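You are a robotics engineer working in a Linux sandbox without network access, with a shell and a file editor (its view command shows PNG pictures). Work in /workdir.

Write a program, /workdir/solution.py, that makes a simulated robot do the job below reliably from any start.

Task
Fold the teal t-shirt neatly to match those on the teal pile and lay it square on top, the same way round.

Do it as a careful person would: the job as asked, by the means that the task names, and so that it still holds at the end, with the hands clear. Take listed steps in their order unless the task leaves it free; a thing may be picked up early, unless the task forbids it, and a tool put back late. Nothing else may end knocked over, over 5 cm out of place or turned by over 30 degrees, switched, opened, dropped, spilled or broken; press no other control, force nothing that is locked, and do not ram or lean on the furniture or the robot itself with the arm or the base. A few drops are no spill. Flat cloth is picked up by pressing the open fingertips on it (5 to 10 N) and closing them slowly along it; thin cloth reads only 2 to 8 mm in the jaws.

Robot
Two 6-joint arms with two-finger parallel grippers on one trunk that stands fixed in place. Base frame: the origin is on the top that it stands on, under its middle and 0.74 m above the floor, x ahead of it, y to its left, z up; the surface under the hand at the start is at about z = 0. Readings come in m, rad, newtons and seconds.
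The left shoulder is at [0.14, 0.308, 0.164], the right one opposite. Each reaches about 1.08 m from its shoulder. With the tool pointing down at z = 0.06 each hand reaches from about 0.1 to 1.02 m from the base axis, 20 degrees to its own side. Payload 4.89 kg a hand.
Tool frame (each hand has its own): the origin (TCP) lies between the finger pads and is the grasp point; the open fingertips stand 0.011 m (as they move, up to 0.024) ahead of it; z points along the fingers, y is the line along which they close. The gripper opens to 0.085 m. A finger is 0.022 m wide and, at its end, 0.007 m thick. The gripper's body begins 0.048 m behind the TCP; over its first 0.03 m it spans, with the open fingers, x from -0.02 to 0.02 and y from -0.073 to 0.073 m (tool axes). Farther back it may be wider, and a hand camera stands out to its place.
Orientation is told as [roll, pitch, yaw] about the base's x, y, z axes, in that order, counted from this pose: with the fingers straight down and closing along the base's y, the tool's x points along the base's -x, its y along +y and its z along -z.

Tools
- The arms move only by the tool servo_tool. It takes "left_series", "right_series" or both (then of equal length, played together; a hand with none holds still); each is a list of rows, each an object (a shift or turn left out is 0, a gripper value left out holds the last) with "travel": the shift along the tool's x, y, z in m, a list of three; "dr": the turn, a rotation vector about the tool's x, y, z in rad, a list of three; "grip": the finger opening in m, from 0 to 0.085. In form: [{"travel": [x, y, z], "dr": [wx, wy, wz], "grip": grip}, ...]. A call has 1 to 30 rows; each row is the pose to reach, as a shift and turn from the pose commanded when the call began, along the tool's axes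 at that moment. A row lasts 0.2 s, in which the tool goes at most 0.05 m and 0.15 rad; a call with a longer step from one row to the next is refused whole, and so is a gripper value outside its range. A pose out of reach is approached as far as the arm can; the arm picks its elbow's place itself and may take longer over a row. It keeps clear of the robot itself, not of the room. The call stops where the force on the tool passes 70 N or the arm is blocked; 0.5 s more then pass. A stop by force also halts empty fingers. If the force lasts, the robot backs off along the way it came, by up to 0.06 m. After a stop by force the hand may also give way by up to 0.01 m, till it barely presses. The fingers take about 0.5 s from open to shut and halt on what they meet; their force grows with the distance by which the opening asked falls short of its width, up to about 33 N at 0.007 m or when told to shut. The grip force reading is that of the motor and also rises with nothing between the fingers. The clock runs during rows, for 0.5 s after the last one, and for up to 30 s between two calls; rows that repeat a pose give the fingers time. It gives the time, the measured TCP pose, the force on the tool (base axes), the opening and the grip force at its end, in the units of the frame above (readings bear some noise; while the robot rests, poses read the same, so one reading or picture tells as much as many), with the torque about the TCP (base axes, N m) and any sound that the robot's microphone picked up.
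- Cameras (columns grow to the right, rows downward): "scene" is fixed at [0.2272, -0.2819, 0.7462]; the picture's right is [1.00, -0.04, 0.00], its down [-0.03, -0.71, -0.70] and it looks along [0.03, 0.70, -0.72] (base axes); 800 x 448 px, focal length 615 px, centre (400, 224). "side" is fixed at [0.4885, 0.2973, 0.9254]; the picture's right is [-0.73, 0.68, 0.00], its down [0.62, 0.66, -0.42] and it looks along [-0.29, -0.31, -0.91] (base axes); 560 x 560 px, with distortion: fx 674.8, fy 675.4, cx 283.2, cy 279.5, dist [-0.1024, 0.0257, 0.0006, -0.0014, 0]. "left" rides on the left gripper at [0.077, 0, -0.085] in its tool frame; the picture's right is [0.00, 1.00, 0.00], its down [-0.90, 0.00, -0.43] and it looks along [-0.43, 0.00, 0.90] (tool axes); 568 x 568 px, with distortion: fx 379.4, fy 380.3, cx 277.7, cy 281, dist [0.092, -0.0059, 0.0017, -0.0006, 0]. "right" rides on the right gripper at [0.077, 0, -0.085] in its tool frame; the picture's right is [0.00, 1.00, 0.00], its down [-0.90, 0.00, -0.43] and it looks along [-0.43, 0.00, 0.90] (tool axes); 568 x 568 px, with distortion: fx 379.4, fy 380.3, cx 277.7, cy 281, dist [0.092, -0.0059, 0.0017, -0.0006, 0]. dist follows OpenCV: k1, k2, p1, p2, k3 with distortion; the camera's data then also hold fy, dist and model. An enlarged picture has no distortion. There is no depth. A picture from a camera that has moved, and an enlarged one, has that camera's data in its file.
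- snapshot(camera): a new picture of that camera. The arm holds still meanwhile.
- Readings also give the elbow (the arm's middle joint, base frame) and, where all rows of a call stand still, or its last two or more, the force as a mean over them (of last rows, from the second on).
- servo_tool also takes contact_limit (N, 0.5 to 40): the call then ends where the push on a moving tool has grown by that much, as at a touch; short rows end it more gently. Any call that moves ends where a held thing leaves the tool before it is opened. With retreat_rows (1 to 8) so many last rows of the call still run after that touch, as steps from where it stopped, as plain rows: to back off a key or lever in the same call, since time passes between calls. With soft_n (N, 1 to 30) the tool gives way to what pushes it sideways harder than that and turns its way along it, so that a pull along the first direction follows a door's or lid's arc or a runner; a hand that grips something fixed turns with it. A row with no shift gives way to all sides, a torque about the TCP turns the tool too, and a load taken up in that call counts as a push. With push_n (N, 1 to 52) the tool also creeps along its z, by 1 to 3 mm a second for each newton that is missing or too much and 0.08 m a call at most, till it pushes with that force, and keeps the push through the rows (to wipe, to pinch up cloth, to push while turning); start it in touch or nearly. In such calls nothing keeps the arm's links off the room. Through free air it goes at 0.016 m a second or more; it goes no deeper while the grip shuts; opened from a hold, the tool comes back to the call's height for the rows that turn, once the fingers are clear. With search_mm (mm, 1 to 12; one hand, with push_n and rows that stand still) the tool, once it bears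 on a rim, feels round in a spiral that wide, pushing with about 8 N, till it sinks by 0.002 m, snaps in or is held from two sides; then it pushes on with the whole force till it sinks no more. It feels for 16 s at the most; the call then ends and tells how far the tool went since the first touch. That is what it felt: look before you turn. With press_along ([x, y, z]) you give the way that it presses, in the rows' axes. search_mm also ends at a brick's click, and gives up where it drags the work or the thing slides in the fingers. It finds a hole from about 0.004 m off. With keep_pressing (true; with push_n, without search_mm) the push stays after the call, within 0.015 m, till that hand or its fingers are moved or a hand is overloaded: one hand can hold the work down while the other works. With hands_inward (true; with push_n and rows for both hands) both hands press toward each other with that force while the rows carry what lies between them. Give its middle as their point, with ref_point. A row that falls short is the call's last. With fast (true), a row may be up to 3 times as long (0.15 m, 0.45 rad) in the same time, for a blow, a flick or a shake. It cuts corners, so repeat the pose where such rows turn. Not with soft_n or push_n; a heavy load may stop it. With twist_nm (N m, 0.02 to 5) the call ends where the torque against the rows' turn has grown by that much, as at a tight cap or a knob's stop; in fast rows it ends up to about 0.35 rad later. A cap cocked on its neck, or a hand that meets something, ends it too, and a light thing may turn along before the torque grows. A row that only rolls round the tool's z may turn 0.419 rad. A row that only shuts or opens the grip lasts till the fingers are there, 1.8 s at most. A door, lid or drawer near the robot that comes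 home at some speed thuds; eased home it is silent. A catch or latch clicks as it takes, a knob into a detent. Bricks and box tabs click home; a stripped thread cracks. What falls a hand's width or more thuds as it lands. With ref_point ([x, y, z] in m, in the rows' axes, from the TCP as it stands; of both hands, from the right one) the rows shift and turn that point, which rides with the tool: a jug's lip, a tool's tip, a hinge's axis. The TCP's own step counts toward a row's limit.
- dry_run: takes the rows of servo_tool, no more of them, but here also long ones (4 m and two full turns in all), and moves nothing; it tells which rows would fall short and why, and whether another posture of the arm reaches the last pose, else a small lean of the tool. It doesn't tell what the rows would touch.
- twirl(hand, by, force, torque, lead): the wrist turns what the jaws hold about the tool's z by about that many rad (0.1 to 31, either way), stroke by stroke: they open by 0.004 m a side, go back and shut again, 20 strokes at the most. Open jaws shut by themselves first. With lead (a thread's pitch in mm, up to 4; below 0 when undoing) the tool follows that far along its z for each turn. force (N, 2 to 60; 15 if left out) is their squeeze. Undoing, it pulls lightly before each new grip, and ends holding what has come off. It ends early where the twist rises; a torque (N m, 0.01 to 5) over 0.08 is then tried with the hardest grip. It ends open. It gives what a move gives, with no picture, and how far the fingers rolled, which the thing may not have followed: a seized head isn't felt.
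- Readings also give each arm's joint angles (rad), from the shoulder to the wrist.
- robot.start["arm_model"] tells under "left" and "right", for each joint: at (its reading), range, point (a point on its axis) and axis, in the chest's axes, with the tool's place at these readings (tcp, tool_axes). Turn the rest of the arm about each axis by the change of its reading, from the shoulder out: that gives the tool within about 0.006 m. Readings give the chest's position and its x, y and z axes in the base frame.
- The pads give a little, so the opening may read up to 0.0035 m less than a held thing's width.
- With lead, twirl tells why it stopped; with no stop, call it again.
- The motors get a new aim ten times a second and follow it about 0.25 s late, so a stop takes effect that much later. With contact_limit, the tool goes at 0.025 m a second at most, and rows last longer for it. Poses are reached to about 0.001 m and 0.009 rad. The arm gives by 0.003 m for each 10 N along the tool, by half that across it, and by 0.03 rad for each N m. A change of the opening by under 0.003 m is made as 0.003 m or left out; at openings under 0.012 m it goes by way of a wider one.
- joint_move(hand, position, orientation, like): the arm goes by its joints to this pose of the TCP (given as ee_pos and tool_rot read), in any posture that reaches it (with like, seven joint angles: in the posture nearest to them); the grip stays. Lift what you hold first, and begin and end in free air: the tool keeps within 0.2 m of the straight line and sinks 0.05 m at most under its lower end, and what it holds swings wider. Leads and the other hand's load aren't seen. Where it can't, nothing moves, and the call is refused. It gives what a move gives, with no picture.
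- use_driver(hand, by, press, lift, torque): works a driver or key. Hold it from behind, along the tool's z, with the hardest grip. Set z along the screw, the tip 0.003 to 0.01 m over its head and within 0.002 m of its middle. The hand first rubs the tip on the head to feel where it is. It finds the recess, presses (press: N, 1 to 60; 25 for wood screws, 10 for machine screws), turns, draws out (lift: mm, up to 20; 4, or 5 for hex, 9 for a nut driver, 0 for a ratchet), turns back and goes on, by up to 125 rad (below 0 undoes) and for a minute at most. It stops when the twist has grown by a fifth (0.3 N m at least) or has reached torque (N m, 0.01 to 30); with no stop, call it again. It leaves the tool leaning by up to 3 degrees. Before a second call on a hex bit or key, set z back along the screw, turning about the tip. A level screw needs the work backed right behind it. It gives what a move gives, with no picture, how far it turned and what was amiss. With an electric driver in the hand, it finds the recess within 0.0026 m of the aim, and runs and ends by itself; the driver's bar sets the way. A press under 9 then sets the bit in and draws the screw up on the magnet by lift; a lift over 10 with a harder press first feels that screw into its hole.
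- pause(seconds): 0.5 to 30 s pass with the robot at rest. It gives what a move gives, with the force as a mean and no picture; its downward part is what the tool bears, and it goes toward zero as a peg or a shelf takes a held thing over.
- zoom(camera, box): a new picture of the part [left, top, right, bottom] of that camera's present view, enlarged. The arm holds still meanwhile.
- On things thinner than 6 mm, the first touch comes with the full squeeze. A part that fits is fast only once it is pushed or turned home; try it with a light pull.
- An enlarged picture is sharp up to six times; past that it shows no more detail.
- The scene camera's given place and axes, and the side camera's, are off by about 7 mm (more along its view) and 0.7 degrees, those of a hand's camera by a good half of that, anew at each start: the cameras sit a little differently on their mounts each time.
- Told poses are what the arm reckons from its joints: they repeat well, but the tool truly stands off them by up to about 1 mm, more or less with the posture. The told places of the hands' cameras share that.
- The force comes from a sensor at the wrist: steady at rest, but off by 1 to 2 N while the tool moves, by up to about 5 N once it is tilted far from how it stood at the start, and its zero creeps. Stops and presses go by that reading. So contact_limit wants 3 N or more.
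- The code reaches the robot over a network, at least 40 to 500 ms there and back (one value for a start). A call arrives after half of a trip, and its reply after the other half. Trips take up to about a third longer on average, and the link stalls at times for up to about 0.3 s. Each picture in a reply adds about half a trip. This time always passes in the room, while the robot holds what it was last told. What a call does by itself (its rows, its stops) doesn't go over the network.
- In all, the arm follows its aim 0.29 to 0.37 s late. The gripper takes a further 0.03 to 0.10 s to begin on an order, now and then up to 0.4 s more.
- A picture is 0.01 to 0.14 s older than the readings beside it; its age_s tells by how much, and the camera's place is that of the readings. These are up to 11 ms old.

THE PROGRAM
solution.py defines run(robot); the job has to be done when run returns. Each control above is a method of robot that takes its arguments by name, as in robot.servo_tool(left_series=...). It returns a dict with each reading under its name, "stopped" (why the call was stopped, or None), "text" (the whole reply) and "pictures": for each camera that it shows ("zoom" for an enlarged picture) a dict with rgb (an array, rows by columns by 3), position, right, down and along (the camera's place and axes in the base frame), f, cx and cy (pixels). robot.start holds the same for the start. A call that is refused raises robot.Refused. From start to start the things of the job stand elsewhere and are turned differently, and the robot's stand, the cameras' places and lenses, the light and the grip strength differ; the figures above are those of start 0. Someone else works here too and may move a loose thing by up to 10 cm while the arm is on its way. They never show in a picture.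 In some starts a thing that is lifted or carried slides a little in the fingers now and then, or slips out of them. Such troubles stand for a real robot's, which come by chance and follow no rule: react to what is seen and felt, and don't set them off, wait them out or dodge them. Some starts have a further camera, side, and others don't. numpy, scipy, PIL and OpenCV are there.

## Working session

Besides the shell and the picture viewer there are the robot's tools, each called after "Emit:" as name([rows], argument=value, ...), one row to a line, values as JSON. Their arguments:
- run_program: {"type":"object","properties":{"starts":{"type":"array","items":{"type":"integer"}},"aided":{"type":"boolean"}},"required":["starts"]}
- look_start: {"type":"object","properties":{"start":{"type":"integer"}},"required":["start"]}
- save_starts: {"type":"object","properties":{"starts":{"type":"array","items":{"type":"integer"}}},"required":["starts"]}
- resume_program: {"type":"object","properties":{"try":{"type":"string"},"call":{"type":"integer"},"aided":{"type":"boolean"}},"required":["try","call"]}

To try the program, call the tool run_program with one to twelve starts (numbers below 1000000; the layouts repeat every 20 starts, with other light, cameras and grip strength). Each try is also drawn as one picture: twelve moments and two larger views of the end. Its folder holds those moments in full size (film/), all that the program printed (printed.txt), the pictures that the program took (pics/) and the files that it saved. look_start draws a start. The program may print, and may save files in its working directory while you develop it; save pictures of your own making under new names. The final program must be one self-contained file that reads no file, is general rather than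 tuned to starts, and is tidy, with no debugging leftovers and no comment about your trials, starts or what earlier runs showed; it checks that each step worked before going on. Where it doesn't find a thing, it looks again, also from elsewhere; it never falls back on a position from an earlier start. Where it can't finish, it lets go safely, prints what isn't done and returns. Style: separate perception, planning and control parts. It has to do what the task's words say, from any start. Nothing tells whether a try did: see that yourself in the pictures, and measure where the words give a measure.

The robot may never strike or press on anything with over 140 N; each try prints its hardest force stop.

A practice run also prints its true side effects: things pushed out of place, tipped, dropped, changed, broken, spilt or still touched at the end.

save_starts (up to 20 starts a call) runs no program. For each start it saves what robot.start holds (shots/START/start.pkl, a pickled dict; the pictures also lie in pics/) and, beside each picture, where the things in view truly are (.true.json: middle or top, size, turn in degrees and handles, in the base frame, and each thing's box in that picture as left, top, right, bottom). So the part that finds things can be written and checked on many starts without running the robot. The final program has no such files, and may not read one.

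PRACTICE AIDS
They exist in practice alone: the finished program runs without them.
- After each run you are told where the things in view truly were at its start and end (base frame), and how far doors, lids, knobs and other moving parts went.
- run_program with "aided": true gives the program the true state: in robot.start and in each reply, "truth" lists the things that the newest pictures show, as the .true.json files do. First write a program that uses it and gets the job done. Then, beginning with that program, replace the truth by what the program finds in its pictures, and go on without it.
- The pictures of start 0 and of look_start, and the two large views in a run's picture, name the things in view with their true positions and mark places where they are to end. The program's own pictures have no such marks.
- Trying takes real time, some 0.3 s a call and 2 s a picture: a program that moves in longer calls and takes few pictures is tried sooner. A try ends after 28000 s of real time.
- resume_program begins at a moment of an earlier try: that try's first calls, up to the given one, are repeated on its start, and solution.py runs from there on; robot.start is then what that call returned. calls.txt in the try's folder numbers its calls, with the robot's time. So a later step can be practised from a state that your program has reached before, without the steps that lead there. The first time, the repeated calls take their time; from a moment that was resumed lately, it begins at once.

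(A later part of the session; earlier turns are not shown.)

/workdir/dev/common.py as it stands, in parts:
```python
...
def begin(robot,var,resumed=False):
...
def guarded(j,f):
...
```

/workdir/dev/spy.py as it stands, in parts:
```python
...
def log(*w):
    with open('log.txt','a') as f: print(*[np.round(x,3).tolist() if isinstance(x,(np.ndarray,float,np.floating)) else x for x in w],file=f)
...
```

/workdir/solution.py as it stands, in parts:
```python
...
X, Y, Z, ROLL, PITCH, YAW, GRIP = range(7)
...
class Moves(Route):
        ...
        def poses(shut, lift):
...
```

```bash
cd /workdir; sed -n 1190,1530p solution.py; cat dev/common.py dev/plain.py
```

```text
    """Plays rows of TCP poses and keeps track of what was commanded."""

    def __init__(self, robot):
        self.robot, self.reading, self.trail = robot, robot.start, []
        self.poses = {h: self._measured(h) for h in HANDS}

    def holds(self, hand, thickness=0.0008):
        return self.poses[hand][GRIP] == 0 and self.reading[hand + "_opening"] > thickness

    def play(self, poses, **options):
        """Returns why the move ended early, or None. A few rows on the way may fall short."""
        goals, shortfalls = np.stack([poses[h] for h in HANDS], 1), 0
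        while len(goals):
            rows, owners = self._steps(goals, 1.0 if options else 3.0)
            count = int(np.ceil(len(rows) / np.ceil(len(rows) / 30)))
            stopped, short = self._call(dict(zip(HANDS, rows[:count].swapaxes(0, 1))), options)
            self.trail += list(rows[:short - 1 if short else count])
            if stopped:
                return stopped
            goals = goals[owners[short - 1] + 1:] if short else goals[owners[count]:] if count < len(rows) else ()
            shortfalls += bool(short)
            if short and (shortfalls > 3 or not len(goals)) and self._miss(rows[short - 1]) > 0.015:
                return "a hand fell short"
        return None

    def back_off(self):
        """Retraces the last few rows, clear of the table and with the grips as they are."""
        rows, before = np.reshape(self.trail[:-5:-1], (-1, 2, 7)), self.trail[:-4]
        rows[..., Z], rows[..., GRIP] = np.maximum(rows[..., Z], 0.05), [self.poses[h][GRIP] for h in HANDS]
        self.play(dict(zip(HANDS, rows.swapaxes(0, 1))))
        self.trail = before

    def pull_taut(self):
        """Moves the left hand away from the right one till the cloth pulls; returns their distance."""
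        poses = {h: np.repeat(self.poses[h][None], 24, 0) for h in HANDS}
        poses[LEFT][:, Y] += np.linspace(0.005, 0.12, 24)
        self.play(poses, contact_limit=3.0)
        return np.linalg.norm(np.subtract(*(tcp_to_tips(self.poses[h])[:3] for h in HANDS)))

    def open_in_place(self):
        self.play({h: np.tile(np.r_[self.poses[h][:GRIP], 0.05], (3, 1)) for h in HANDS})

    def can_follow(self, plan):
        """Asks the robot whether a plan is within its reach."""
        stride = int(np.ceil((len(plan.poses[LEFT]) - 1) / 30))
        for first in range(1, stride + 1):
            try:
                series = {h + "_series": self._series(h, plan.poses[h][first::stride]) for h in HANDS}
                if "fall short" in self.robot.dry_run(**series)["text"]:
                    return False
            except self.robot.Refused:
                continue
        return True

    def _measured(self, hand, yaw_near=0.0):
        roll, pitch, yaw = self.reading[hand + "_tool_rot"]
        return np.r_[self.reading[hand + "_ee_pos"], roll, pitch, yaw_near + wrap(yaw - yaw_near),
                     min(self.reading[hand + "_opening"], OPEN)]

    def _miss(self, goals):
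        misses = np.array([self._measured(h, goal[YAW]) - goal for h, goal in zip(HANDS, goals)])
        return max(np.linalg.norm(misses[:, :3], axis=1).max(), np.abs(misses[:, ROLL:GRIP]).max() / 7)

    @staticmethod
    def _length(steps):
        """The longest of some steps, in plain rows of servo_tool."""
        return max(np.linalg.norm(steps[:, :3], axis=1).max() / 0.049, np.abs(steps[:, ROLL:GRIP]).sum(1).max() / 0.148)

    def _steps(self, goals, stretch):
        """Rows that are short enough for servo_tool, and the goal that each leads to."""
        rows, owners = [np.array([self.poses[h] for h in HANDS])], []
        for index, goal in enumerate(goals):
            count = int(self._length(goal - rows[-1]) / stretch) + 1
            rows += list(np.linspace(rows[-1], goal, count + 1)[1:])
            owners += [index] * count
        return np.array(rows[1:]), owners

    def _series(self, hand, poses):
        """Rows of servo_tool for TCP poses."""
        path = np.vstack([self.poses[hand], poses])
        axes = tool_axes(path[:, ROLL:GRIP])
        travel = (path[1:, :3] - path[0, :3]) @ axes[0]
        turns = Rotation.from_matrix(axes[0].T @ axes[1:]).as_rotvec()
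        series = [{"travel": t.tolist(), "dr": r.tolist()} for t, r in zip(travel, turns)]
        for row, before, grip in zip(series, path[:, GRIP], poses[:, GRIP]):
            if abs(grip - before) > 1e-6:
                row["grip"] = float(np.clip(grip, 0, OPEN))
        return series

    def _ending(self, poses):
        """Why the last call was stopped, or None, and the number of the row that ended it early, or 0.
        Cloth that comes away from open fingers does not count as a stop."""
        stopped = self.reading["stopped"]
        if stopped:
            row = re.search(r"row (\d+)", stopped)
            row = min(int(row[1]) if row else 1, len(poses[LEFT]))
            harmless = any(f"({h} hand): the held thing" in stopped and poses[h][row - 1, GRIP] > 0.02 for h in HANDS)
            return None if harmless else stopped, row
        row = re.search(r"hand out of reach.*?rows? (\d+)", self.reading["text"])
        return None, int(row[1]) if row and self._miss([poses[h][-1] for h in HANDS]) > 0.005 else 0

    def _call(self, poses, options):
        """One call of servo_tool; returns how it ended."""
        arguments = dict(options)
        steps = {h: np.diff(np.vstack([self.poses[h], poses[h]]), axis=0) for h in HANDS}
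        for hand in [h for h in HANDS if np.abs(steps[h]).max() > 1e-7] or [RIGHT]:
            arguments[hand + "_series"] = self._series(hand, poses[hand])
            if self._length(steps[hand]) > 1.007:
                arguments["fast"] = True
        self.reading = self.robot.servo_tool(**arguments)
        stopped, short = self._ending(poses)
        for hand in HANDS:
            goal = poses[hand][short - 1].copy()
            now = self._measured(hand, goal[YAW])
            if short or "push_n" in options:
                goal[:GRIP] = now[:GRIP]
            if stopped:
                goal[GRIP] = now[GRIP] * (now[GRIP] > 0.025)
            self.poses[hand] = goal
        return stopped, short


# ======================================================================================================
# Control: the job
# ======================================================================================================

HEAP, HALF, STRIP, PACKET, PILED = range(5)


class Job:
    """Looks, decides what the shirt needs next, and has it done."""

    STEPS = 20
    EDGE_HEIGHTS = 0.005, 0.005, 0.007, 0.012, 0.012
    HANGING_YAWS = 0.35, 0.75, 0.1

    def __init__(self, robot):
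        self.robot, self.driver = robot, Driver(robot)
        self.cell = Cell(robot.start, min(find_wall(View(robot.start["pictures"][h]) for h in HANDS), default=0.6))
        self.planner = Planner(self.cell, self.driver.poses, self.driver.can_follow)
        self.region = np.array([[0.14, -0.1], [0.14, 0.5], [0.58, -0.1], [0.58, 0.5]])
        self.pile_region = np.array([[0.06, -0.55], [0.06, 0], [0.52, -0.55], [0.52, 0]])
        self.stage, self.offsets = HEAP, None

    # Moving

    def perform(self, plan, blob=None):
        """Plays a plan. Before a pinch the cloth must still lie as in blob; shut fingers must hold some."""
        for piece in plan.pieces:
            trouble = self.driver.play(piece.poses, **piece.options)
            if trouble:
                self.driver.back_off()
                raise Setback(trouble)
            for hand in HANDS:
                if piece.poses[hand][-1, GRIP] == 0 and not self.driver.holds(hand, piece.thickness):
                    raise Setback(f"the {hand} hand has no hold of the shirt")
            for hand in piece.watch if blob else ():
                pose = self.driver.poses[hand]
                if abs(pose[PITCH]) < 0.75 and blob.mismatch(self.view(hand), pose[:2]) > 0.5:
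                    raise Setback("the shirt has moved")

    def let_go(self):
        """Frees both hands, laying down first whatever hangs from them."""
        high = [h for h in HANDS if self.driver.holds(h) and self.driver.poses[h][Z] > 0.12]
        try:
            if high:
                self.stage = HEAP
                self.perform(self.planner.put_down(high[0]))
            elif any(self.driver.poses[h][GRIP] < 0.03 for h in HANDS):
                self.perform(self.planner.open_hands())
        except (Setback, self.robot.Refused):
            self.driver.open_in_place()

    # Looking

    def picture(self, hand):
        return self.robot.snapshot(camera=hand)["pictures"][hand]

    def view(self, hand):
        return View(self.picture(hand), self.offsets[hand])

    def calibrate(self):
        """Finds how the hand cameras sit, and then the wall, from a few views of the table."""
        shots = [(hand, self.robot.start["pictures"][hand]) for hand in HANDS]
        for yaw, height in ((0.9, 0.3), (0, 0.55), (-0.9, 0.36)):
            self.perform(self.planner.glance(yaw, height))
            shots += [(hand, self.picture(hand)) for hand in HANDS]
        self.offsets = camera_offsets(shots, self.cell.wall)
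        walls = find_wall(View(picture, self.offsets[hand]) for hand, picture in shots)
        self.cell.wall = np.median(walls or self.cell.wall)

    def locate_pile(self):
        """Whether the right camera shows the pile. Where the shirt runs into its outline, it is enough that
        cloth covers its last place. Else the next look goes to the cloth that lies farthest to the right."""
        blobs = teal_blobs(self.view(RIGHT), PILE_HEIGHT - 0.005)
        pile = self.cell.pile = find_pile(blobs) or self.cell.pile
        if pile and any(blob.hull().inside(pile.world(rectangle(FOLDED, -0.03))).min() > 0 for blob in blobs):
            self.pile_region = pile.world(rectangle(FOLDED, 0.04))
            return True
        cloth = min(blobs, key=lambda blob: blob.centre[Y], default=None)
        if cloth and cloth.centre[Y] < -0.03:
            self.pile_region = cloth.surroundings(0.06)
        return False

    def shirt_in(self, hand):
        blobs = teal_blobs(self.view(hand), self.EDGE_HEIGHTS[self.stage], self.cell.pile)
        return blobs[0] if blobs else None

    def survey(self):
        """Looks from above till the pile and the whole shirt are in view; returns the shirt's blob, if any."""
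        blob, located = None, False
        for shift in ((0, 0), (0, 0), (0, 0.15), (0, -0.15), (0.15, 0), (-0.1, 0)):
            self.perform(self.planner.look(self.region + ((0, 0) if blob else shift),
                                           self.pile_region + ((0, 0) if located else shift)))
            located = self.locate_pile()
            blob = self.cell.pile and self.shirt_in(LEFT)
            if blob:
                self.region = blob.surroundings(0.03 if blob.whole else 0.1)
                if blob.whole and located:
                    break
        if not self.cell.pile:
            raise Setback("the pile is not to be seen")
        return blob

    # Steps

    def hang(self, blob):
        """Hangs the shirt by a sleeve if one shows, else by the tip that lies most freely on the table."""
        sleeve = OpenSleeve(blob)
        if sleeve.shirt.score > 0.8:
            return self.perform(self.planner.hang(sleeve.tip, self.HANGING_YAWS[0], sleeve.side > 0), blob)
        self.perform(self.planner.look(self.region, self.pile_region, (0, 0.25 if blob.centre[Y] < 0.3 else -0.2)))
        tips = flat_tips(blob, self.shirt_in(LEFT) or blob)
        tips = [tip for tip in tips if not covers(self.cell.pile, tip.place, 0.04)]
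        if not tips:
            raise Setback("the shirt shows no corner")
        return self.perform(self.planner.hang(tips[0], self.HANGING_YAWS[0]), blob)

    def find_tail(self):
        """The corner of the hanging shirt that trails on the table; it is trailed anew till it lies open."""
        for yaw in (*self.HANGING_YAWS[1:], None):
            tail, x = self.shirt_in(LEFT), self.driver.poses[RIGHT][X]
            if not tail or not tail.tips():
                raise Setback("no corner trails on the table")
            tip = max(tail.tips(), key=lambda tip: tip.place[Y] - 0.3 * abs(tip.place[X] - x))
            if yaw is None or Corner(tail, tip).open:
                return tip
            self.perform(self.planner.hang_again(yaw))

    def unfold(self, blob):
        """Opens the heap out between a sleeve and the opposite hem corner, and folds its far side."""
        self.stage = HEAP
        self.hang(blob)
        self.perform(self.planner.take_tail(self.find_tail()))
        if not 0.44 < self.driver.pull_taut() < 0.62:
            raise Setback("the hands do not hold opposite corners")
        self.perform(self.planner.lay_diagonal())
        blob = self.shirt_in(RIGHT)
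        sleeve = blob and OpenSleeve(blob)
        if not sleeve or not sleeve.found:
            self.perform(self.planner.put_down(LEFT))
            raise Setback("no sleeve lies open")
        if sleeve.side < 0:
            raise Setback("the sleeve is in the wrong hand")
        self.fold_far_side(blob, sleeve.shirt, None, sleeve.side)

    def fold_far_side(self, blob, by_collar, by_hem, side):
        self.perform(self.planner.fold_far_side(by_collar, by_hem, side), blob)
        self.stage = HALF
        self.region = self.planner.layout().world([(-0.12, -0.03), (-0.12, 0.51), (0.2, 0.51), (0.3, 0.11)])

    def fold_near_side(self, blob, near, far):
        self.stage, self.region = STRIP, far.world(rectangle((FOLDED[0], LENGTH), 0.03) + (FOLDED[0] / 2, LENGTH / 2))
        self.perform(self.planner.fold_near_side(near, far), blob)

    def fold_hem(self, strip):
        self.stage = PACKET
        self.region = strip.box.world(rectangle(FOLDED, 0.03) + (0, (FOLDED[1] - strip.size[1]) / 2))
        self.perform(self.planner.fold_hem(strip), strip.blob)

    def lay_on_pile(self, packet):
        self.perform(self.planner.lay_on_pile(packet), packet.blob)
        self.stage = PILED
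        for side in (1, -1):
            self.perform(self.planner.pat(side))

    def advance(self, blob):
        """Does the next step for the shirt as it lies on the table."""
        bundle, face_down = Bundle(blob), blob.ink_area() < 0.0006
        if self.stage >= PACKET and face_down and bundle.is_packet:
            return self.lay_on_pile(bundle)
        if self.stage >= STRIP and face_down and bundle.is_strip:
            return self.fold_hem(bundle)
        near = max((OpenSide(blob, side) for side in (1, -1)),
                   key=lambda near: near.found + near.shirt.score + 0.2 * (near.side > 0 and face_down))
        if not near.found:
            return self.unfold(blob)
        far = FarCrease(blob, near) if self.stage >= HALF and face_down and near.side > 0 else None
        if far and far.neat:
            return self.fold_near_side(blob, near, far.line)
        return self.fold_far_side(blob, near.collar, near.hem, near.side)

    def inspect(self):
        """Moves the hands clear and looks at the pile; a shirt that does not lie neatly is taken off again."""
        self.perform(self.planner.look(self.region, self.pile_region))
        if not Piled(self.view(RIGHT), self.cell.pile).neat:
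            self.stage = HEAP
            self.perform(self.planner.pluck())
            raise Setback("the shirt does not lie neatly on the pile")

    def step(self):
        """One step toward the end; True once the shirt lies neatly on the pile."""
        if self.offsets is None:
            self.calibrate()
        blob = self.survey() if self.stage < PILED else None
        if blob:
            self.advance(blob)
        elif self.stage < PACKET:
            raise Setback("the shirt is not to be seen")
        if blob and self.stage < PILED:
            return False
        self.inspect()
        self.perform(self.planner.withdraw())
        return True

    def work(self):
        for _ in range(self.STEPS):
            try:
                if self.step():
                    print("The shirt lies folded on the pile.")
                    return
            except (Setback, self.robot.Refused) as trouble:
                print("Letting go and looking again:", trouble)
                self.let_go()
        print("Not done: the shirt is not folded and laid on the pile.")


def run(robot):
    Job(robot).work()
"""dev scaffolding: logs what the job sees and plans"""
import sys,time,traceback,pickle,os,inspect
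sys.path[:0]=['/workdir/dev','/workdir/dev/src']
import job,moves,planner,shapes,arms,numpy as np
from job import *
from spy import Spy,log
from dbg import explain
OPT={}; J=[None]; SET=[0]
class Abort(Exception): pass
def after(cls,name,f):
    orig=getattr(cls,name)
    def g(self,*a,**k):
        r=orig(self,*a,**k); f(self,r,*a); return r
    setattr(cls,name,g)
P=lambda p:np.r_[p.origin,p.angle,p.score]
after(Corner,'__init__',lambda s,r,b,t:log('  # tail',t.place,t.angle,np.array([s.square,*s.seams,s.creases]),s.open))
after(OpenSleeve,'__init__',lambda s,r,b:log('  # sleeve',P(s.shirt),s.side))
after(OpenSide,'__init__',lambda s,r,*a:log('  # side',s.side,s.found,np.array([s.shirt.score,s.collar.score,s.sleeve.score,s.hem.score])))
after(FarCrease,'__init__',lambda s,r,*a:log('  # crease',s.errors,s.neat,P(s.line)))
after(Bundle,'__init__',lambda s,r,b:log('  # bundle stage',J[0].stage,P(s.box),s.size,s.is_strip,s.is_packet,'ink',b.ink_area()))
after(Piled,'__init__',lambda s,r,*a:log('  # piled',s.neat,s.overhang,s.likeness))
after(Blob,'mismatch',lambda s,r,*a:r>0.15 and log('  # mismatch',r))
after(Driver,'pull_taut',lambda s,r:log('  # taut',r))
after(Job,'survey',lambda s,r:log('  # pile',P(s.cell.pile)))
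def calibrated(s,r): s.robot.offsets=s.offsets; log('  # offsets',s.offsets[LEFT]*1000,s.offsets[RIGHT]*1000,'wall',s.cell.wall)
after(Job,'calibrate',calibrated)
after(Cell,'plan',lambda s,r,route:setattr(r,'choice',route.choice))
_choose=Planner.choose
def choose(self,build,*choices,**k):
    name=inspect.stack(0)[1].function
    if J[0].robot.t>OPT.get('tmax',300): raise Abort('out of time')
    def b(m,*c): m.choice=c; build(m,*c)
    if name in os.environ.get('B','').split(','):
        R=[]
        for c in itertools.product(*choices):
            m=Moves(self.cell,self.poses,k.get('first')); b(m,*c); R.append(self.cell.plan(m))
        for p in sorted(R,key=lambda p:p.cost)[:int(os.environ.get('N',4))]:
            print('cand',p.choice,'cost %.0f margin %.3f'%(p.cost,p.margin)); explain(self.cell,p,float(os.environ.get('LIM',0.012)))
    plan=_choose(self,b,*choices,**k)
    if name!='look' or plan.margin<0.015:
        low=lambda h:plan.poses[h][(plan.poses[h][:,GRIP]==0)|(plan.poses[h][:,Z]<0.04)][:,PITCH]
        log('  plan',name,'cost %.0f margin %.3f'%(plan.cost,plan.margin),str(plan.choice).replace(' ',''),*[h[0]+'%.1f..%.1f'%(low(h)[0],low(h)[-1]) for h in HANDS if len(low(h))],'cpu %.1f'%time.process_time())
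    if plan.margin<OPT.get('why',0.003): explain(self.cell,plan,OPT.get('why',0.003),log)
    return plan
Planner.choose=choose
_picture=Job.picture
def picture(self,hand):
    for f in inspect.stack(0)[1:6]:
        t={'calibrate':'cal','perform':'near','survey':'pile' if hand==RIGHT else f'shirt{self.stage}','hang':'aside','find_tail':'tail','unfold':'diag','inspect':'piled','guarded':'fail','peek':'oblique'}.get(f.function)
        if t: self.robot.tag=t; break
    return _picture(self,hand)
Job.picture=picture
_let_go=Job.let_go
def let_go(self):
    log('  # SETBACK',sys.exc_info()[1]); SET[0]+=1
    if SET[0]>OPT.get('setbacks',2): raise Abort('too many setbacks')
    _let_go(self)
Job.let_go=let_go
def peek(j):
    pile=j.cell.pile; left=np.r_[Planner.PARKS[LEFT][1],OPEN]
    for shift in ((0,0.05),(0,-0.05),(0.07,0)):
        v=j.planner.viewpoint(RIGHT,pile.world(rectangle(FOLDED,0.02)),left,shift=shift,lowest=0.4)
        try: j.perform(j.planner.choose(lambda m:m.travel({RIGHT:v,LEFT:dict(at=left,firm=1)}).wait())); j.picture(RIGHT)
        except Setback as e: log('peek',e)
def begin(robot,var,resumed=False):
    s=Spy(robot); v=var(s.k) if callable(var) else var.get(s.k,{}); OPT.clear(); OPT.update(v); SET[0]=0; log('start',s.k,v,time.strftime('%H:%M:%S'))
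    for k,x in v.items():
        for c in (Planner,Job):
            if k.isupper() and hasattr(c,k): setattr(c,k,x)
    if resumed:
        st=pickle.load(open(f'/workdir/shots/{s.k%20}/start.pkl','rb')); s.start={**st,**{a:b for a,b in robot.start.items() if a!='pictures'}}
    j=J[0]=job.Job(s)
    if getattr(robot,'fake',None) is True: robot.job=j; OPT.update(setbacks=0,peek=False); Blob.mismatch=lambda *a:0
    log('wall',j.cell.wall); return j,s
def guarded(j,f):
    try:
        f(); log('END stage',j.stage,'t',j.robot.t,'setbacks',SET[0])
        if OPT.get('peek') and j.stage==PILED: OPT['tmax']=9999; peek(j)
    except (job.Setback,Abort) as e:
        log('ABORT',e); print('abort',e)
        for h in job.HANDS: j.picture(h)
    except Exception: log(traceback.format_exc()); print('crash')
from common import *
def run(robot):
    j,s=begin(robot,lambda k:{'tmax':300,'setbacks':2,'peek':False,'why':0.008})
    guarded(j,j.work)
```

```bash
cd /workdir/dev; cat spy.py | head -60; cat > drops.py <<'EOF'
"""dev: a hand opens on purpose once, part way through a step, to exercise the recovery"""
from common import *
DROPS={3000:('hang',[RIGHT],0.55),3001:('take_tail',[LEFT],0.8),3002:('take_tail',[RIGHT],0.85),
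       3004:('fold_far_side',[RIGHT],0.45),3007:('fold_far_side',[LEFT],0.6),
       3013:('fold_near_side',[RIGHT],0.6),3014:('fold_near_side',[LEFT],0.5),3018:('fold_hem',[LEFT],0.55),
       3006:('lay_on_pile',[LEFT],0.35),3009:('lay_on_pile',[RIGHT],0.75),3019:('lay_on_pile',[LEFT,RIGHT],0.72),
       3011:('lay_diagonal',[LEFT],0.2)}
def inject(name,hands,share):
    orig=getattr(Planner,name); done=[]
    def g(self,*a,**k):
        plan=orig(self,*a,**k)
        if not done:
            done.append(1)
            for h in hands:
                rows=[(p,i) for p in plan.pieces for i in range(len(p.poses[h])) if p.poses[h][i,GRIP]==0]
                n=int(share*len(rows))
                while rows[n][1]>len(rows[n][0].poses[h])-5 and rows[n][1]>0: n-=1
                p,i=rows[n]
                p.poses[h][i:min(i+2,len(p.poses[h])-2),GRIP]=0.03
                log('  # DROP',name,h,'row',n,'of',len(rows),p.poses[h][i])
        return plan
    setattr(Planner,name,g)
    return lambda:setattr(Planner,name,orig)
def run(robot):
    j,s=begin(robot,lambda k:{'tmax':560,'setbacks':5,'peek':False,'why':0.0})
    undo=inject(*DROPS[s.k])
    try: guarded(j,j.work)
    finally: undo()
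EOF
printf "import sys\nsys.path.insert(0,'/workdir/dev')\nfrom drops import run\n" > /workdir/solution.py
```

```text
"""development wrapper round the robot: logs calls to log.txt, keeps the truth, pickles pictures"""
import time,os,pickle,numpy as np
def log(*w):
    with open('log.txt','a') as f: print(*[np.round(x,3).tolist() if isinstance(x,(np.ndarray,float,np.floating)) else x for x in w],file=f)
class Spy:
    def __init__(s,robot):
        s.r=robot; s.start=robot.start; s.Refused=robot.Refused; s.n=0; s.t=robot.start.get('time',0); s.truth=robot.start.get('truth'); s.tag='pic'
        s.k=int(os.getcwd().split('start')[-1].split('_')[0]); s.last=robot.start; s.offsets={}
    def shirt(s):
        for t in s.truth or []:
            if t['name']=='teal t-shirt': return t
    def __getattr__(s,name):
        def f(**k):
            t=time.time(); s.n+=1
            if getattr(s.r,'fake',None) is True: s.r.tag=s.tag
            r=getattr(s.r,name)(**k)
            if r.get('truth'): s.truth=r['truth']
            msg=f"[{s.n} {name[:5]}] {time.time()-t:.0f}s"
            if 'left_ee_pos' in r:
                n=len(k.get('left_series') or k.get('right_series') or [])
                msg+=f" n{n} sim {r['time']-s.t:.1f} t={r['time']} "+' '.join(f"{h[0]} {np.round(r[h+'_ee_pos'],3).tolist()} {np.round(r[h+'_tool_rot'],1).tolist()} F{r[h+'_contact_force']} o{r[h+'_opening']}" for h in('left','right')).replace(', ',',')
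                s.t=r['time']; s.last=r
                if r['stopped']: msg+='\n     !! STOP '+r['stopped'][:160]
                for l in r['text'].split('\n'):
                    if 'out of reach' in l or 'sound' in l or 'heard' in l: msg+='\n     !! '+l[:200]
            if name=='dry_run': msg+=' '+r['text'][:200].replace('\n',' | ')
            for c,p in r.get('pictures',{}).items():
                pickle.dump({'pic':p,'offset':s.offsets.get(c,np.zeros(6)),'truth':r.get('truth'),'reading':{a:b for a,b in s.last.items() if a not in('pictures',)}},open(f'{s.n:03d}_{s.tag}.pkl','wb')); msg+=f' {s.tag}'
                sh=s.shirt()
                if sh and r.get('truth'): msg+=' '+str({a:b for a,b in sh.items() if a not in('name','box','corners')}).replace(', ',',').replace("'",'')
            log(msg)
            return r
        return f
```

Emit:
run_program(starts=[3000,3001,3002,3004,3007,3011,3013,3014,3018,3006,3009,3019])

```text
start 3000: the program ran to its end; ended at 207 s after 103 calls; force stops 0; side effects: none; picture: runs/021_start3000/film.png
truly, at the start (base frame, m): teal t-shirt middle [0.268, 0.213, 0.026], its own corners (two of the hem, then the upper outer ends) [[0.223, 0.173, 0.006], [0.233, 0.226, 0.002], [0.288, 0.184, 0.001], [0.22, 0.351, 0.007]], the middle of its top edge [0.294, 0.262, 0.002], 20% lying open; folded teal t-shirt middle [0.231, -0.193, 0.031], turned -65.0 degrees; folded teal t-shirt middle [0.244, -0.195, 0.01], turned -68.0 degrees
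truly, at the end (base frame, m): teal t-shirt middle [0.218, -0.197, 0.053], its own corners (two of the hem, then the upper outer ends) [[0.287, -0.101, 0.049], [0.322, -0.197, 0.051], [0.201, -0.153, 0.06], [0.256, -0.235, 0.046]], the middle of its top edge [0.326, -0.147, 0.044], 28% lying open
Letting go and looking again: the right hand has no hold of the shirt
The shirt lies folded on the pile.

start 3001: the program ran to its end; ended at 246 s after 108 calls; force stops 0; side effects: none; picture: runs/021_start3001/film.png
truly, at the start (base frame, m): teal t-shirt middle [0.298, 0.238, 0.026], its own corners (two of the hem, then the upper outer ends) [[0.24, 0.224, 0.006], [0.273, 0.266, 0.002], [0.302, 0.204, 0.001], [0.317, 0.383, 0.007]], the middle of its top edge [0.343, 0.27, 0.002], 21% lying open
truly, at the end (base frame, m): teal t-shirt middle [0.275, -0.276, 0.053], its own corners (two of the hem, then the upper outer ends) [[0.355, -0.198, 0.05], [0.39, -0.276, 0.047], [0.264, -0.221, 0.058], [0.315, -0.313, 0.049]], the middle of its top edge [0.386, -0.24, 0.054], 27% lying open
Letting go and looking again: the left hand has no hold of the shirt
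The shirt lies folded on the pile.

start 3002: the program ran to its end; ended at 362 s after 127 calls; force stops 0; side effects: none; picture: runs/021_start3002/film.png
truly, at the start (base frame, m): teal t-shirt middle [0.361, 0.224, 0.026], its own corners (two of the hem, then the upper outer ends) [[0.306, 0.203, 0.006], [0.334, 0.249, 0.002], [0.37, 0.19, 0.001], [0.365, 0.37, 0.007]], the middle of its top edge [0.403, 0.261, 0.002], 20% lying open; folded teal t-shirt middle [0.359, -0.25, 0.031], turned -118.0 degrees; folded teal t-shirt middle [0.364, -0.257, 0.01], turned -121.0 degrees
truly, at the end (base frame, m): teal t-shirt middle [0.547, 0.086, 0.005], its own corners (two of the hem, then the upper outer ends) [[0.635, -0.212, 0.013], [0.447, 0.03, 0.014], [0.643, 0.363, 0.023], [0.325, -0.027, 0.007]], the middle of its top edge [0.439, 0.235, 0.002], 64% lying open; folded teal t-shirt middle [0.359, -0.25, 0.031], turned -118.0 degrees; folded teal t-shirt middle [0.364, -0.257, 0.01], turned -121.0 degrees
Letting go and looking again: the right hand has no hold of the shirt
Letting go and looking again: no sleeve lies open
Letting go and looking again: the hands do not hold opposite corners
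Letting go and looking again: no sleeve lies open
Letting go and looking again: the sleeve is in the wrong hand
Letting go and looking again: the arms have no room
abort too many setbacks

start 3004: the program ran to its end; ended at 445 s after 156 calls; force stops 0; side effects: none; picture: runs/021_start3004/film.png
truly, at the start (base frame, m): teal t-shirt middle [0.344, 0.246, 0.026], its own corners (two of the hem, then the upper outer ends) [[0.284, 0.247, 0.006], [0.328, 0.279, 0.002], [0.34, 0.211, 0.001], [0.402, 0.38, 0.007]], the middle of its top edge [0.396, 0.265, 0.002], 20% lying open; folded teal t-shirt middle [0.31, -0.231, 0.031], turned -91.0 degrees; folded teal t-shirt middle [0.32, -0.241, 0.01], turned -94.0 degrees
truly, at the end (base frame, m): teal t-shirt middle [0.48, 0.128, 0.025], its own corners (two of the hem, then the upper outer ends) [[0.5, -0.062, 0.006], [0.515, 0.058, 0.002], [0.405, 0.182, 0.001], [0.419, 0.084, 0.005]], the middle of its top edge [0.466, 0.284, 0.015], 26% lying open
Letting go and looking again: the right hand has no hold of the shirt
Letting go and looking again: no sleeve lies open
Letting go and looking again: no sleeve lies open
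Letting go and looking again: no sleeve lies open
Letting go and looking again: the hands do not hold opposite corners
Letting go and looking again: no sleeve lies open
abort too many setbacks

start 3007: the program ran to its end; ended at 421 s after 161 calls; force stops 0; side effects: club tee is still touched; picture: runs/021_start3007/film.png
truly, at the start (base frame, m): teal t-shirt middle [0.272, 0.033, 0.026], its own corners (two of the hem, then the upper outer ends) [[0.213, 0.025, 0.006], [0.25, 0.063, 0.002], [0.273, -0.002, 0.001], [0.307, 0.175, 0.007]], the middle of its top edge [0.32, 0.06, 0.002], 21% lying open; folded teal t-shirt middle [0.317, -0.326, 0.031], turned -72.0 degrees; folded teal t-shirt middle [0.33, -0.323, 0.01], turned -75.0 degrees
truly, at the end (base frame, m): teal t-shirt middle [0.555, 0.106, 0.008], its own corners (two of the hem, then the upper outer ends) [[0.646, -0.179, 0.012], [0.512, 0.061, 0.007], [0.645, 0.359, 0.03], [0.345, -0.031, 0.006]], the middle of its top edge [0.435, 0.243, 0.002], 59% lying open
Letting go and looking again: the left hand has no hold of the shirt
Letting go and looking again: no sleeve lies open
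Letting go and looking again: the sleeve is in the wrong hand
Letting go and looking again: stopped in row 12 (right hand): the held thing left the tool; the commanded pose is now the measured one
Letting go and looking again: no sleeve lies open
Letting go and looking again: the sleeve is in the wrong hand
abort too many setbacks

start 3011: the program ran to its end; ended at 266 s after 116 calls; force stops 0; side effects: none; picture: runs/021_start3011/film.png
truly, at the start (base frame, m): teal t-shirt middle [0.302, 0.189, 0.026], its own corners (two of the hem, then the upper outer ends) [[0.26, 0.145, 0.006], [0.266, 0.199, 0.002], [0.324, 0.162, 0.001], [0.241, 0.322, 0.007]], the middle of its top edge [0.323, 0.24, 0.002], 21% lying open; folded teal t-shirt middle [0.292, -0.238, 0.031], turned -99.0 degrees; folded teal t-shirt middle [0.3, -0.254, 0.01], turned -102.0 degrees
truly, at the end (base frame, m): teal t-shirt middle [0.276, -0.237, 0.052], its own corners (two of the hem, then the upper outer ends) [[0.398, -0.189, 0.051], [0.369, -0.299, 0.047], [0.286, -0.195, 0.054], [0.293, -0.286, 0.046]], the middle of its top edge [0.388, -0.255, 0.05], 27% lying open
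Letting go and looking again: the left hand has no hold of the shirt
The shirt lies folded on the pile.

start 3013: the program ran to its end; ended at 328 s after 151 calls; force stops 0; side effects: none; picture: runs/021_start3013/film.png
truly, at the start (base frame, m): teal t-shirt middle [0.238, 0.17, 0.026], its own corners (two of the hem, then the upper outer ends) [[0.186, 0.141, 0.006], [0.208, 0.19, 0.002], [0.252, 0.137, 0.001], [0.223, 0.315, 0.007]], the middle of its top edge [0.275, 0.212, 0.002], 20% lying open; folded teal t-shirt middle [0.281, -0.236, 0.031], turned -66.0 degrees
truly, at the end (base frame, m): teal t-shirt middle [0.273, -0.239, 0.052], its own corners (two of the hem, then the upper outer ends) [[0.363, -0.15, 0.051], [0.406, -0.267, 0.048], [0.252, -0.205, 0.061], [0.313, -0.268, 0.046]], the middle of its top edge [0.378, -0.194, 0.048], 27% lying open
Letting go and looking again: the right hand has no hold of the shirt
Letting go and looking again: the right hand has no hold of the shirt
The shirt lies folded on the pile.

start 3014: the program ran to its end; ended at 166 s after 83 calls; force stops 0; side effects: none; picture: runs/021_start3014/film.png
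truly, at the start (base frame, m): teal t-shirt middle [0.278, 0.147, 0.026], its own corners (two of the hem, then the upper outer ends) [[0.223, 0.123, 0.006], [0.249, 0.171, 0.002], [0.288, 0.114, 0.001], [0.274, 0.293, 0.007]], the middle of its top edge [0.317, 0.186, 0.002], 20% lying open
truly, at the end (base frame, m): teal t-shirt middle [0.302, -0.284, 0.05], its own corners (two of the hem, then the upper outer ends) [[0.455, -0.203, 0.033], [0.383, -0.378, 0.048], [0.321, -0.239, 0.051], [0.322, -0.335, 0.047]], the middle of its top edge [0.411, -0.323, 0.049], 30% lying open
Letting go and looking again: the left hand has no hold of the shirt
The shirt lies folded on the pile.

start 3018: the program ran to its end; ended at 370 s after 154 calls; force stops 0; side effects: none; picture: runs/021_start3018/film.png
truly, at the start (base frame, m): teal t-shirt middle [0.268, 0.044, 0.026], its own corners (two of the hem, then the upper outer ends) [[0.212, 0.023, 0.006], [0.241, 0.069, 0.002], [0.277, 0.01, 0.001], [0.273, 0.19, 0.007]], the middle of its top edge [0.31, 0.08, 0.002], 20% lying open; folded teal t-shirt middle [0.422, -0.403, 0.031], turned -62.0 degrees; folded teal t-shirt middle [0.435, -0.405, 0.01], turned -65.0 degrees
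truly, at the end (base frame, m): teal t-shirt middle [0.413, -0.41, 0.052], its own corners (two of the hem, then the upper outer ends) [[0.48, -0.3, 0.051], [0.536, -0.393, 0.05], [0.384, -0.36, 0.058], [0.459, -0.424, 0.047]], the middle of its top edge [0.512, -0.36, 0.06], 27% lying open
Letting go and looking again: the left hand has no hold of the shirt
Letting go and looking again: the hands do not hold opposite corners
The shirt lies folded on the pile.

start 3006: the program ran to its end; ended at 303 s after 141 calls; force stops 0; side effects: club tee is still touched; picture: runs/021_start3006/film.png
truly, at the start (base frame, m): teal t-shirt middle [0.351, 0.257, 0.026], its own corners (two of the hem, then the upper outer ends) [[0.309, 0.215, 0.006], [0.316, 0.269, 0.002], [0.373, 0.23, 0.001], [0.296, 0.392, 0.007]], the middle of its top edge [0.374, 0.308, 0.002], 20% lying open; folded teal t-shirt middle [0.297, -0.156, 0.031], turned -64.0 degrees; folded teal t-shirt middle [0.309, -0.158, 0.01], turned -66.0 degrees
truly, at the end (base frame, m): teal t-shirt middle [0.413, -0.195, 0.227], its own corners (two of the hem, then the upper outer ends) [[0.496, -0.136, 0.124], [0.464, -0.174, 0.363], [0.455, -0.141, 0.245], [0.342, -0.238, 0.074]], the middle of its top edge [0.411, -0.205, 0.349], 9% lying open; folded teal t-shirt middle [0.297, -0.156, 0.031], turned -64.0 degrees; folded teal t-shirt middle [0.309, -0.158, 0.01], turned -66.0 degrees
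Letting go and looking again: the left hand has no hold of the shirt
Letting go and looking again: no corner trails on the table
Letting go and looking again: no corner trails on the table
Letting go and looking again: no corner trails on the table
Letting go and looking again: no corner trails on the table
Letting go and looking again: no corner trails on the table
abort too many setbacks

start 3009: the program ran to its end; ended at 156 s after 91 calls; force stops 0; side effects: none; picture: runs/021_start3009/film.png
truly, at the start (base frame, m): teal t-shirt middle [0.271, 0.184, 0.026], its own corners (two of the hem, then the upper outer ends) [[0.213, 0.169, 0.006], [0.245, 0.212, 0.002], [0.276, 0.15, 0.001], [0.289, 0.329, 0.007]], the middle of its top edge [0.315, 0.217, 0.002], 20% lying open
truly, at the end (base frame, m): teal t-shirt middle [0.3, -0.31, 0.062], its own corners (two of the hem, then the upper outer ends) [[0.411, -0.341, 0.066], [0.298, -0.387, 0.058], [0.301, -0.263, 0.081], [0.292, -0.35, 0.062]], the middle of its top edge [0.387, -0.347, 0.076], 20% lying open
Letting go and looking again: the right hand has no hold of the shirt
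The shirt lies folded on the pile.

start 3019: the program ran to its end; ended at 246 s after 169 calls; force stops 0; side effects: none; picture: runs/021_start3019/film.png
truly, at the start (base frame, m): teal t-shirt middle [0.365, 0.271, 0.026], its own corners (two of the hem, then the upper outer ends) [[0.306, 0.27, 0.006], [0.348, 0.304, 0.002], [0.362, 0.236, 0.001], [0.418, 0.407, 0.007]], the middle of its top edge [0.417, 0.291, 0.002], 20% lying open; folded teal t-shirt middle [0.267, -0.168, 0.031], turned -83.0 degrees; folded teal t-shirt middle [0.281, -0.17, 0.01], turned -86.0 degrees
truly, at the end (base frame, m): teal t-shirt middle [0.171, -0.083, 0.041], its own corners (two of the hem, then the upper outer ends) [[0.093, -0.091, 0.035], [0.192, -0.169, 0.064], [0.197, -0.054, 0.014], [0.136, -0.136, 0.072]], the middle of its top edge [0.063, -0.093, 0.002], 20% lying open; folded teal t-shirt middle [0.267, -0.168, 0.031], turned -83.0 degrees; folded teal t-shirt middle [0.281, -0.17, 0.01], turned -86.0 degrees
Letting go and looking again: the left hand has no hold of the shirt
Letting go and looking again: the right hand has no hold of the shirt
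Letting go and looking again: the shirt is not to be seen
Letting go and looking again: the shirt is not to be seen
Letting go and looking again: the shirt is not to be seen
Letting go and looking again: the shirt is not to be seen
abort too many setbacks
```

```bash
cd /workdir; cp dev/solution_020.py solution.py; for k in 3006 3019; do echo == $k; grep -n -E "^  |STOP|!!|END|ABORT" runs/021_start$k/log.txt | cut -c1-210 | tail -45; done
```

```text
== 3006
91:  # bundle stage 3 [0.506, 0.106, 1.574, 0.902] [0.216, 0.256] False True ink 0.0
92:  plan lay_on_pile cost 36 margin 0.021 (0,(0.4,0.45),1,0.4) l-0.4..-0.4 r0.0..0.0 cpu 31.0
93:  # DROP lay_on_pile left row 12 of 37 [0.413, 0.195, 0.264, -0.005, -0.4, -0.015, 0.03]
101:  # SETBACK the left hand has no hold of the shirt
102:  plan put_down cost 15 margin 0.027 (0.8,(0.5,0.47,0.55,0,-0.5,0)) l-0.4..-0.4 r0.0..-0.3 cpu 32.3
111:  # pile [0.297, -0.158, -2.694, 0.932]
112:  # bundle stage 0 [0.456, 0.276, 1.266, 0.693] [0.168, 0.32] False False ink 0.0
113:  # side 1 False [0.286, 0.806, 0.625, 0.56]
114:  # side -1 False [0.36, 0.633, 0.898, 0.39]
115:  # sleeve [0.45, 0.433, -0.729, 0.63] -1
118:  plan hang cost 34 margin 0.028 (0.2,0,(0.5,0.47,0.55,0,-0.5,0)) r-0.1..-0.6 cpu 37.1
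125:  # SETBACK no corner trails on the table
126:  plan put_down cost 14 margin 0.045 (0.8,(0.5,0.47,0.55,0,-0.5,0)) r-0.6..-0.3 cpu 38.4
132:  # pile [0.298, -0.158, -2.678, 0.93]
133:  # bundle stage 0 [0.42, 0.246, 1.613, 0.642] [0.163, 0.301] False False ink 0.0
134:  # side 1 False [0.265, 0.757, 0.277, 0.79]
135:  # side -1 False [0.321, 0.805, 0.703, 0.34]
136:  # sleeve [0.445, 0.43, -0.788, 0.565] -1
139:  plan hang cost 31 margin 0.037 (0.2,0,(0.5,0.47,0.55,0,-0.5,0)) r0.0..-0.6 cpu 43.6
146:  # SETBACK no corner trails on the table
147:  plan put_down cost 14 margin 0.032 (0.8,(0.5,0.47,0.55,0,-0.5,0)) r-0.6..-0.3 cpu 45.0
153:  # pile [0.296, -0.157, -2.705, 0.926]
154:  # bundle stage 0 [0.432, 0.26, 1.491, 0.609] [0.152, 0.333] False False ink 0.0
155:  # side 1 False [0.303, 0.836, 0.627, 0.718]
156:  # side -1 False [0.307, 0.807, 0.501, 0.655]
157:  # sleeve [0.355, 0.153, 0.108, 0.564] 1
160:  plan hang cost 33 margin 0.022 (0.2,0,(0.5,0.47,0.55,0,-0.5,0)) r-0.1..-0.6 cpu 49.5
167:  # SETBACK no corner trails on the table
168:  plan put_down cost 14 margin 0.045 (0.8,(0.5,0.47,0.55,0,-0.5,0)) r-0.6..-0.3 cpu 51.1
174:  # pile [0.297, -0.159, -2.678, 0.93]
175:  # bundle stage 0 [0.417, 0.261, 1.778, 0.641] [0.202, 0.276] False False ink 0.0
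176:  # side 1 False [0.319, 0.759, 0.69, 0.639]
177:  # side -1 False [0.3, 0.799, 0.678, 0.587]
178:  # sleeve [0.429, 0.45, -2.43, 0.56] 1
181:  plan hang cost 31 margin 0.027 (0.2,0,(0.5,0.47,0.55,0,-0.5,0)) r0.0..-0.6 cpu 55.7
188:  # SETBACK no corner trails on the table
189:  plan put_down cost 14 margin 0.032 (0.8,(0.5,0.47,0.55,0,-0.5,0)) r-0.6..-0.3 cpu 56.9
195:  # pile [0.297, -0.159, -2.678, 0.929]
196:  # bundle stage 0 [0.41, 0.26, 1.778, 0.651] [0.21, 0.266] False False ink 0.0
197:  # side 1 False [0.307, 0.77, 0.548, 0.658]
198:  # side -1 False [0.26, 0.518, 0.581, 0.65]
199:  # sleeve [0.432, 0.44, -2.437, 0.511] 1
202:  plan hang cost 31 margin 0.042 (0.2,0,(0.5,0.47,0.55,0,-0.5,0)) r0.0..-0.6 cpu 61.8
209:  # SETBACK no corner trails on the table
210:ABORT too many setbacks
== 3019
12:  # offsets [0.006, -2.305, 7.88, -3.243, 1.605, 2.691] [2.409, 2.825, 1.763, -1.665, -7.033, -2.397] wall 0.734
16:  # pile [0.268, -0.17, -3.07, 0.925]
17:  # bundle stage 0 [0.357, 0.281, 1.921, 0.703] [0.228, 0.21] False False ink 0.001
18:  # side 1 False [0.228, 0.586, 0.809, 0.445]
19:  # side -1 False [0.241, 0.396, 0.606, 0.696]
20:  # sleeve [0.249, 0.441, -1.825, 0.387] 1
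23:  plan hang cost 28 margin 0.033 (0.2,0,(0.5,0.47,0.55,0,-0.5,0)) r0.0..-0.6 cpu 6.2
30:  # tail [0.514, 0.13] 1.279 [0.953, 0.067, 0.025, 0.035] True
31:  plan take_tail cost 12 margin 0.059 (0,) l0.0..0.0 r-0.6..-0.6 cpu 6.8
37:     !! STOP stopped in row 22 (left hand): the force on the tool changed by as much as was asked; the commanded pose now lies on the row's line, as far along as the tool go
38:  # taut 0.557
39:  plan lay_diagonal cost 11 margin 0.029 () l0.0..-0.1 r-0.6..-0.2 cpu 7.3
42:  # sleeve [0.4, -0.059, 0.739, 0.974] 1
46:  plan fold_far_side cost 30 margin 0.019 (0.055,0.1,0) l-0.1..-0.1 r0.0..0.0 cpu 10.2
58:  # pile [0.267, -0.169, -3.042, 0.927]
59:  # bundle stage 1 [0.468, 0.211, 1.467, 0.73] [0.374, 0.486] False False ink 0.0
60:  # side 1 True [0.798, 0.92, 0.905, 0.959]
61:  # side -1 True [0.527, 0.583, 0.949, 0.863]
62:  # crease [0.006, 0.008, 0.004, 0.014, 0.024] True [0.607, -0.032, 1.529, 1.0]
63:  plan fold_near_side cost 18 margin 0.025 (0.45,0,0) l0.4..0.0 r0.0..0.0 cpu 12.2
73:  # pile [0.267, -0.168, -3.055, 0.929]
74:  # bundle stage 2 [0.514, 0.209, 1.54, 0.919] [0.208, 0.486] True False ink 0.0
77:  plan fold_hem cost 59 margin 0.013 (0.4,0.45,-1,0,0) l0.1..0.2 r-0.4..-0.5 cpu 20.2
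88:  # pile [0.267, -0.168, -3.051, 0.927]
89:  # bundle stage 3 [0.508, 0.094, 1.532, 0.905] [0.216, 0.253] False True ink 0.0
90:  plan lay_on_pile cost 30 margin 0.022 (0,(0.4,0.45),1,0.2) l-0.3..-0.3 r0.2..0.2 cpu 21.0
91:  # DROP lay_on_pile left row 22 of 37 [0.21, -0.048, 0.271, -0.356, -0.3, -1.48, 0.03]
92:  # DROP lay_on_pile right row 22 of 37 [0.226, -0.222, 0.271, -0.356, 0.2, -1.48, 0.03]
100:  # SETBACK the left hand has no hold of the shirt
101:  plan open_hands cost 3 margin 0.026 () l-0.3..-0.3 r0.2..0.2 cpu 21.3
121:  # pile [0.267, -0.168, -3.051, 0.927]
124:  # piled False 0.068 0.5690000057220459
125:  plan pluck cost 11 margin 0.024 ('right',1,1) r0.0..0.0 cpu 24.7
129:  # SETBACK the right hand has no hold of the shirt
131:  plan open_hands cost 10 margin 0.010 () r0.0..0.0 cpu 24.8
151:  # pile [0.267, -0.168, -3.051, 0.927]
152:  # SETBACK the shirt is not to be seen
171:  # pile [0.267, -0.168, -3.051, 0.927]
172:  # SETBACK the shirt is not to be seen
191:  # pile [0.267, -0.168, -3.051, 0.927]
192:  # SETBACK the shirt is not to be seen
211:  # pile [0.267, -0.168, -3.051, 0.927]
212:  # SETBACK the shirt is not to be seen
213:ABORT too many setbacks
```

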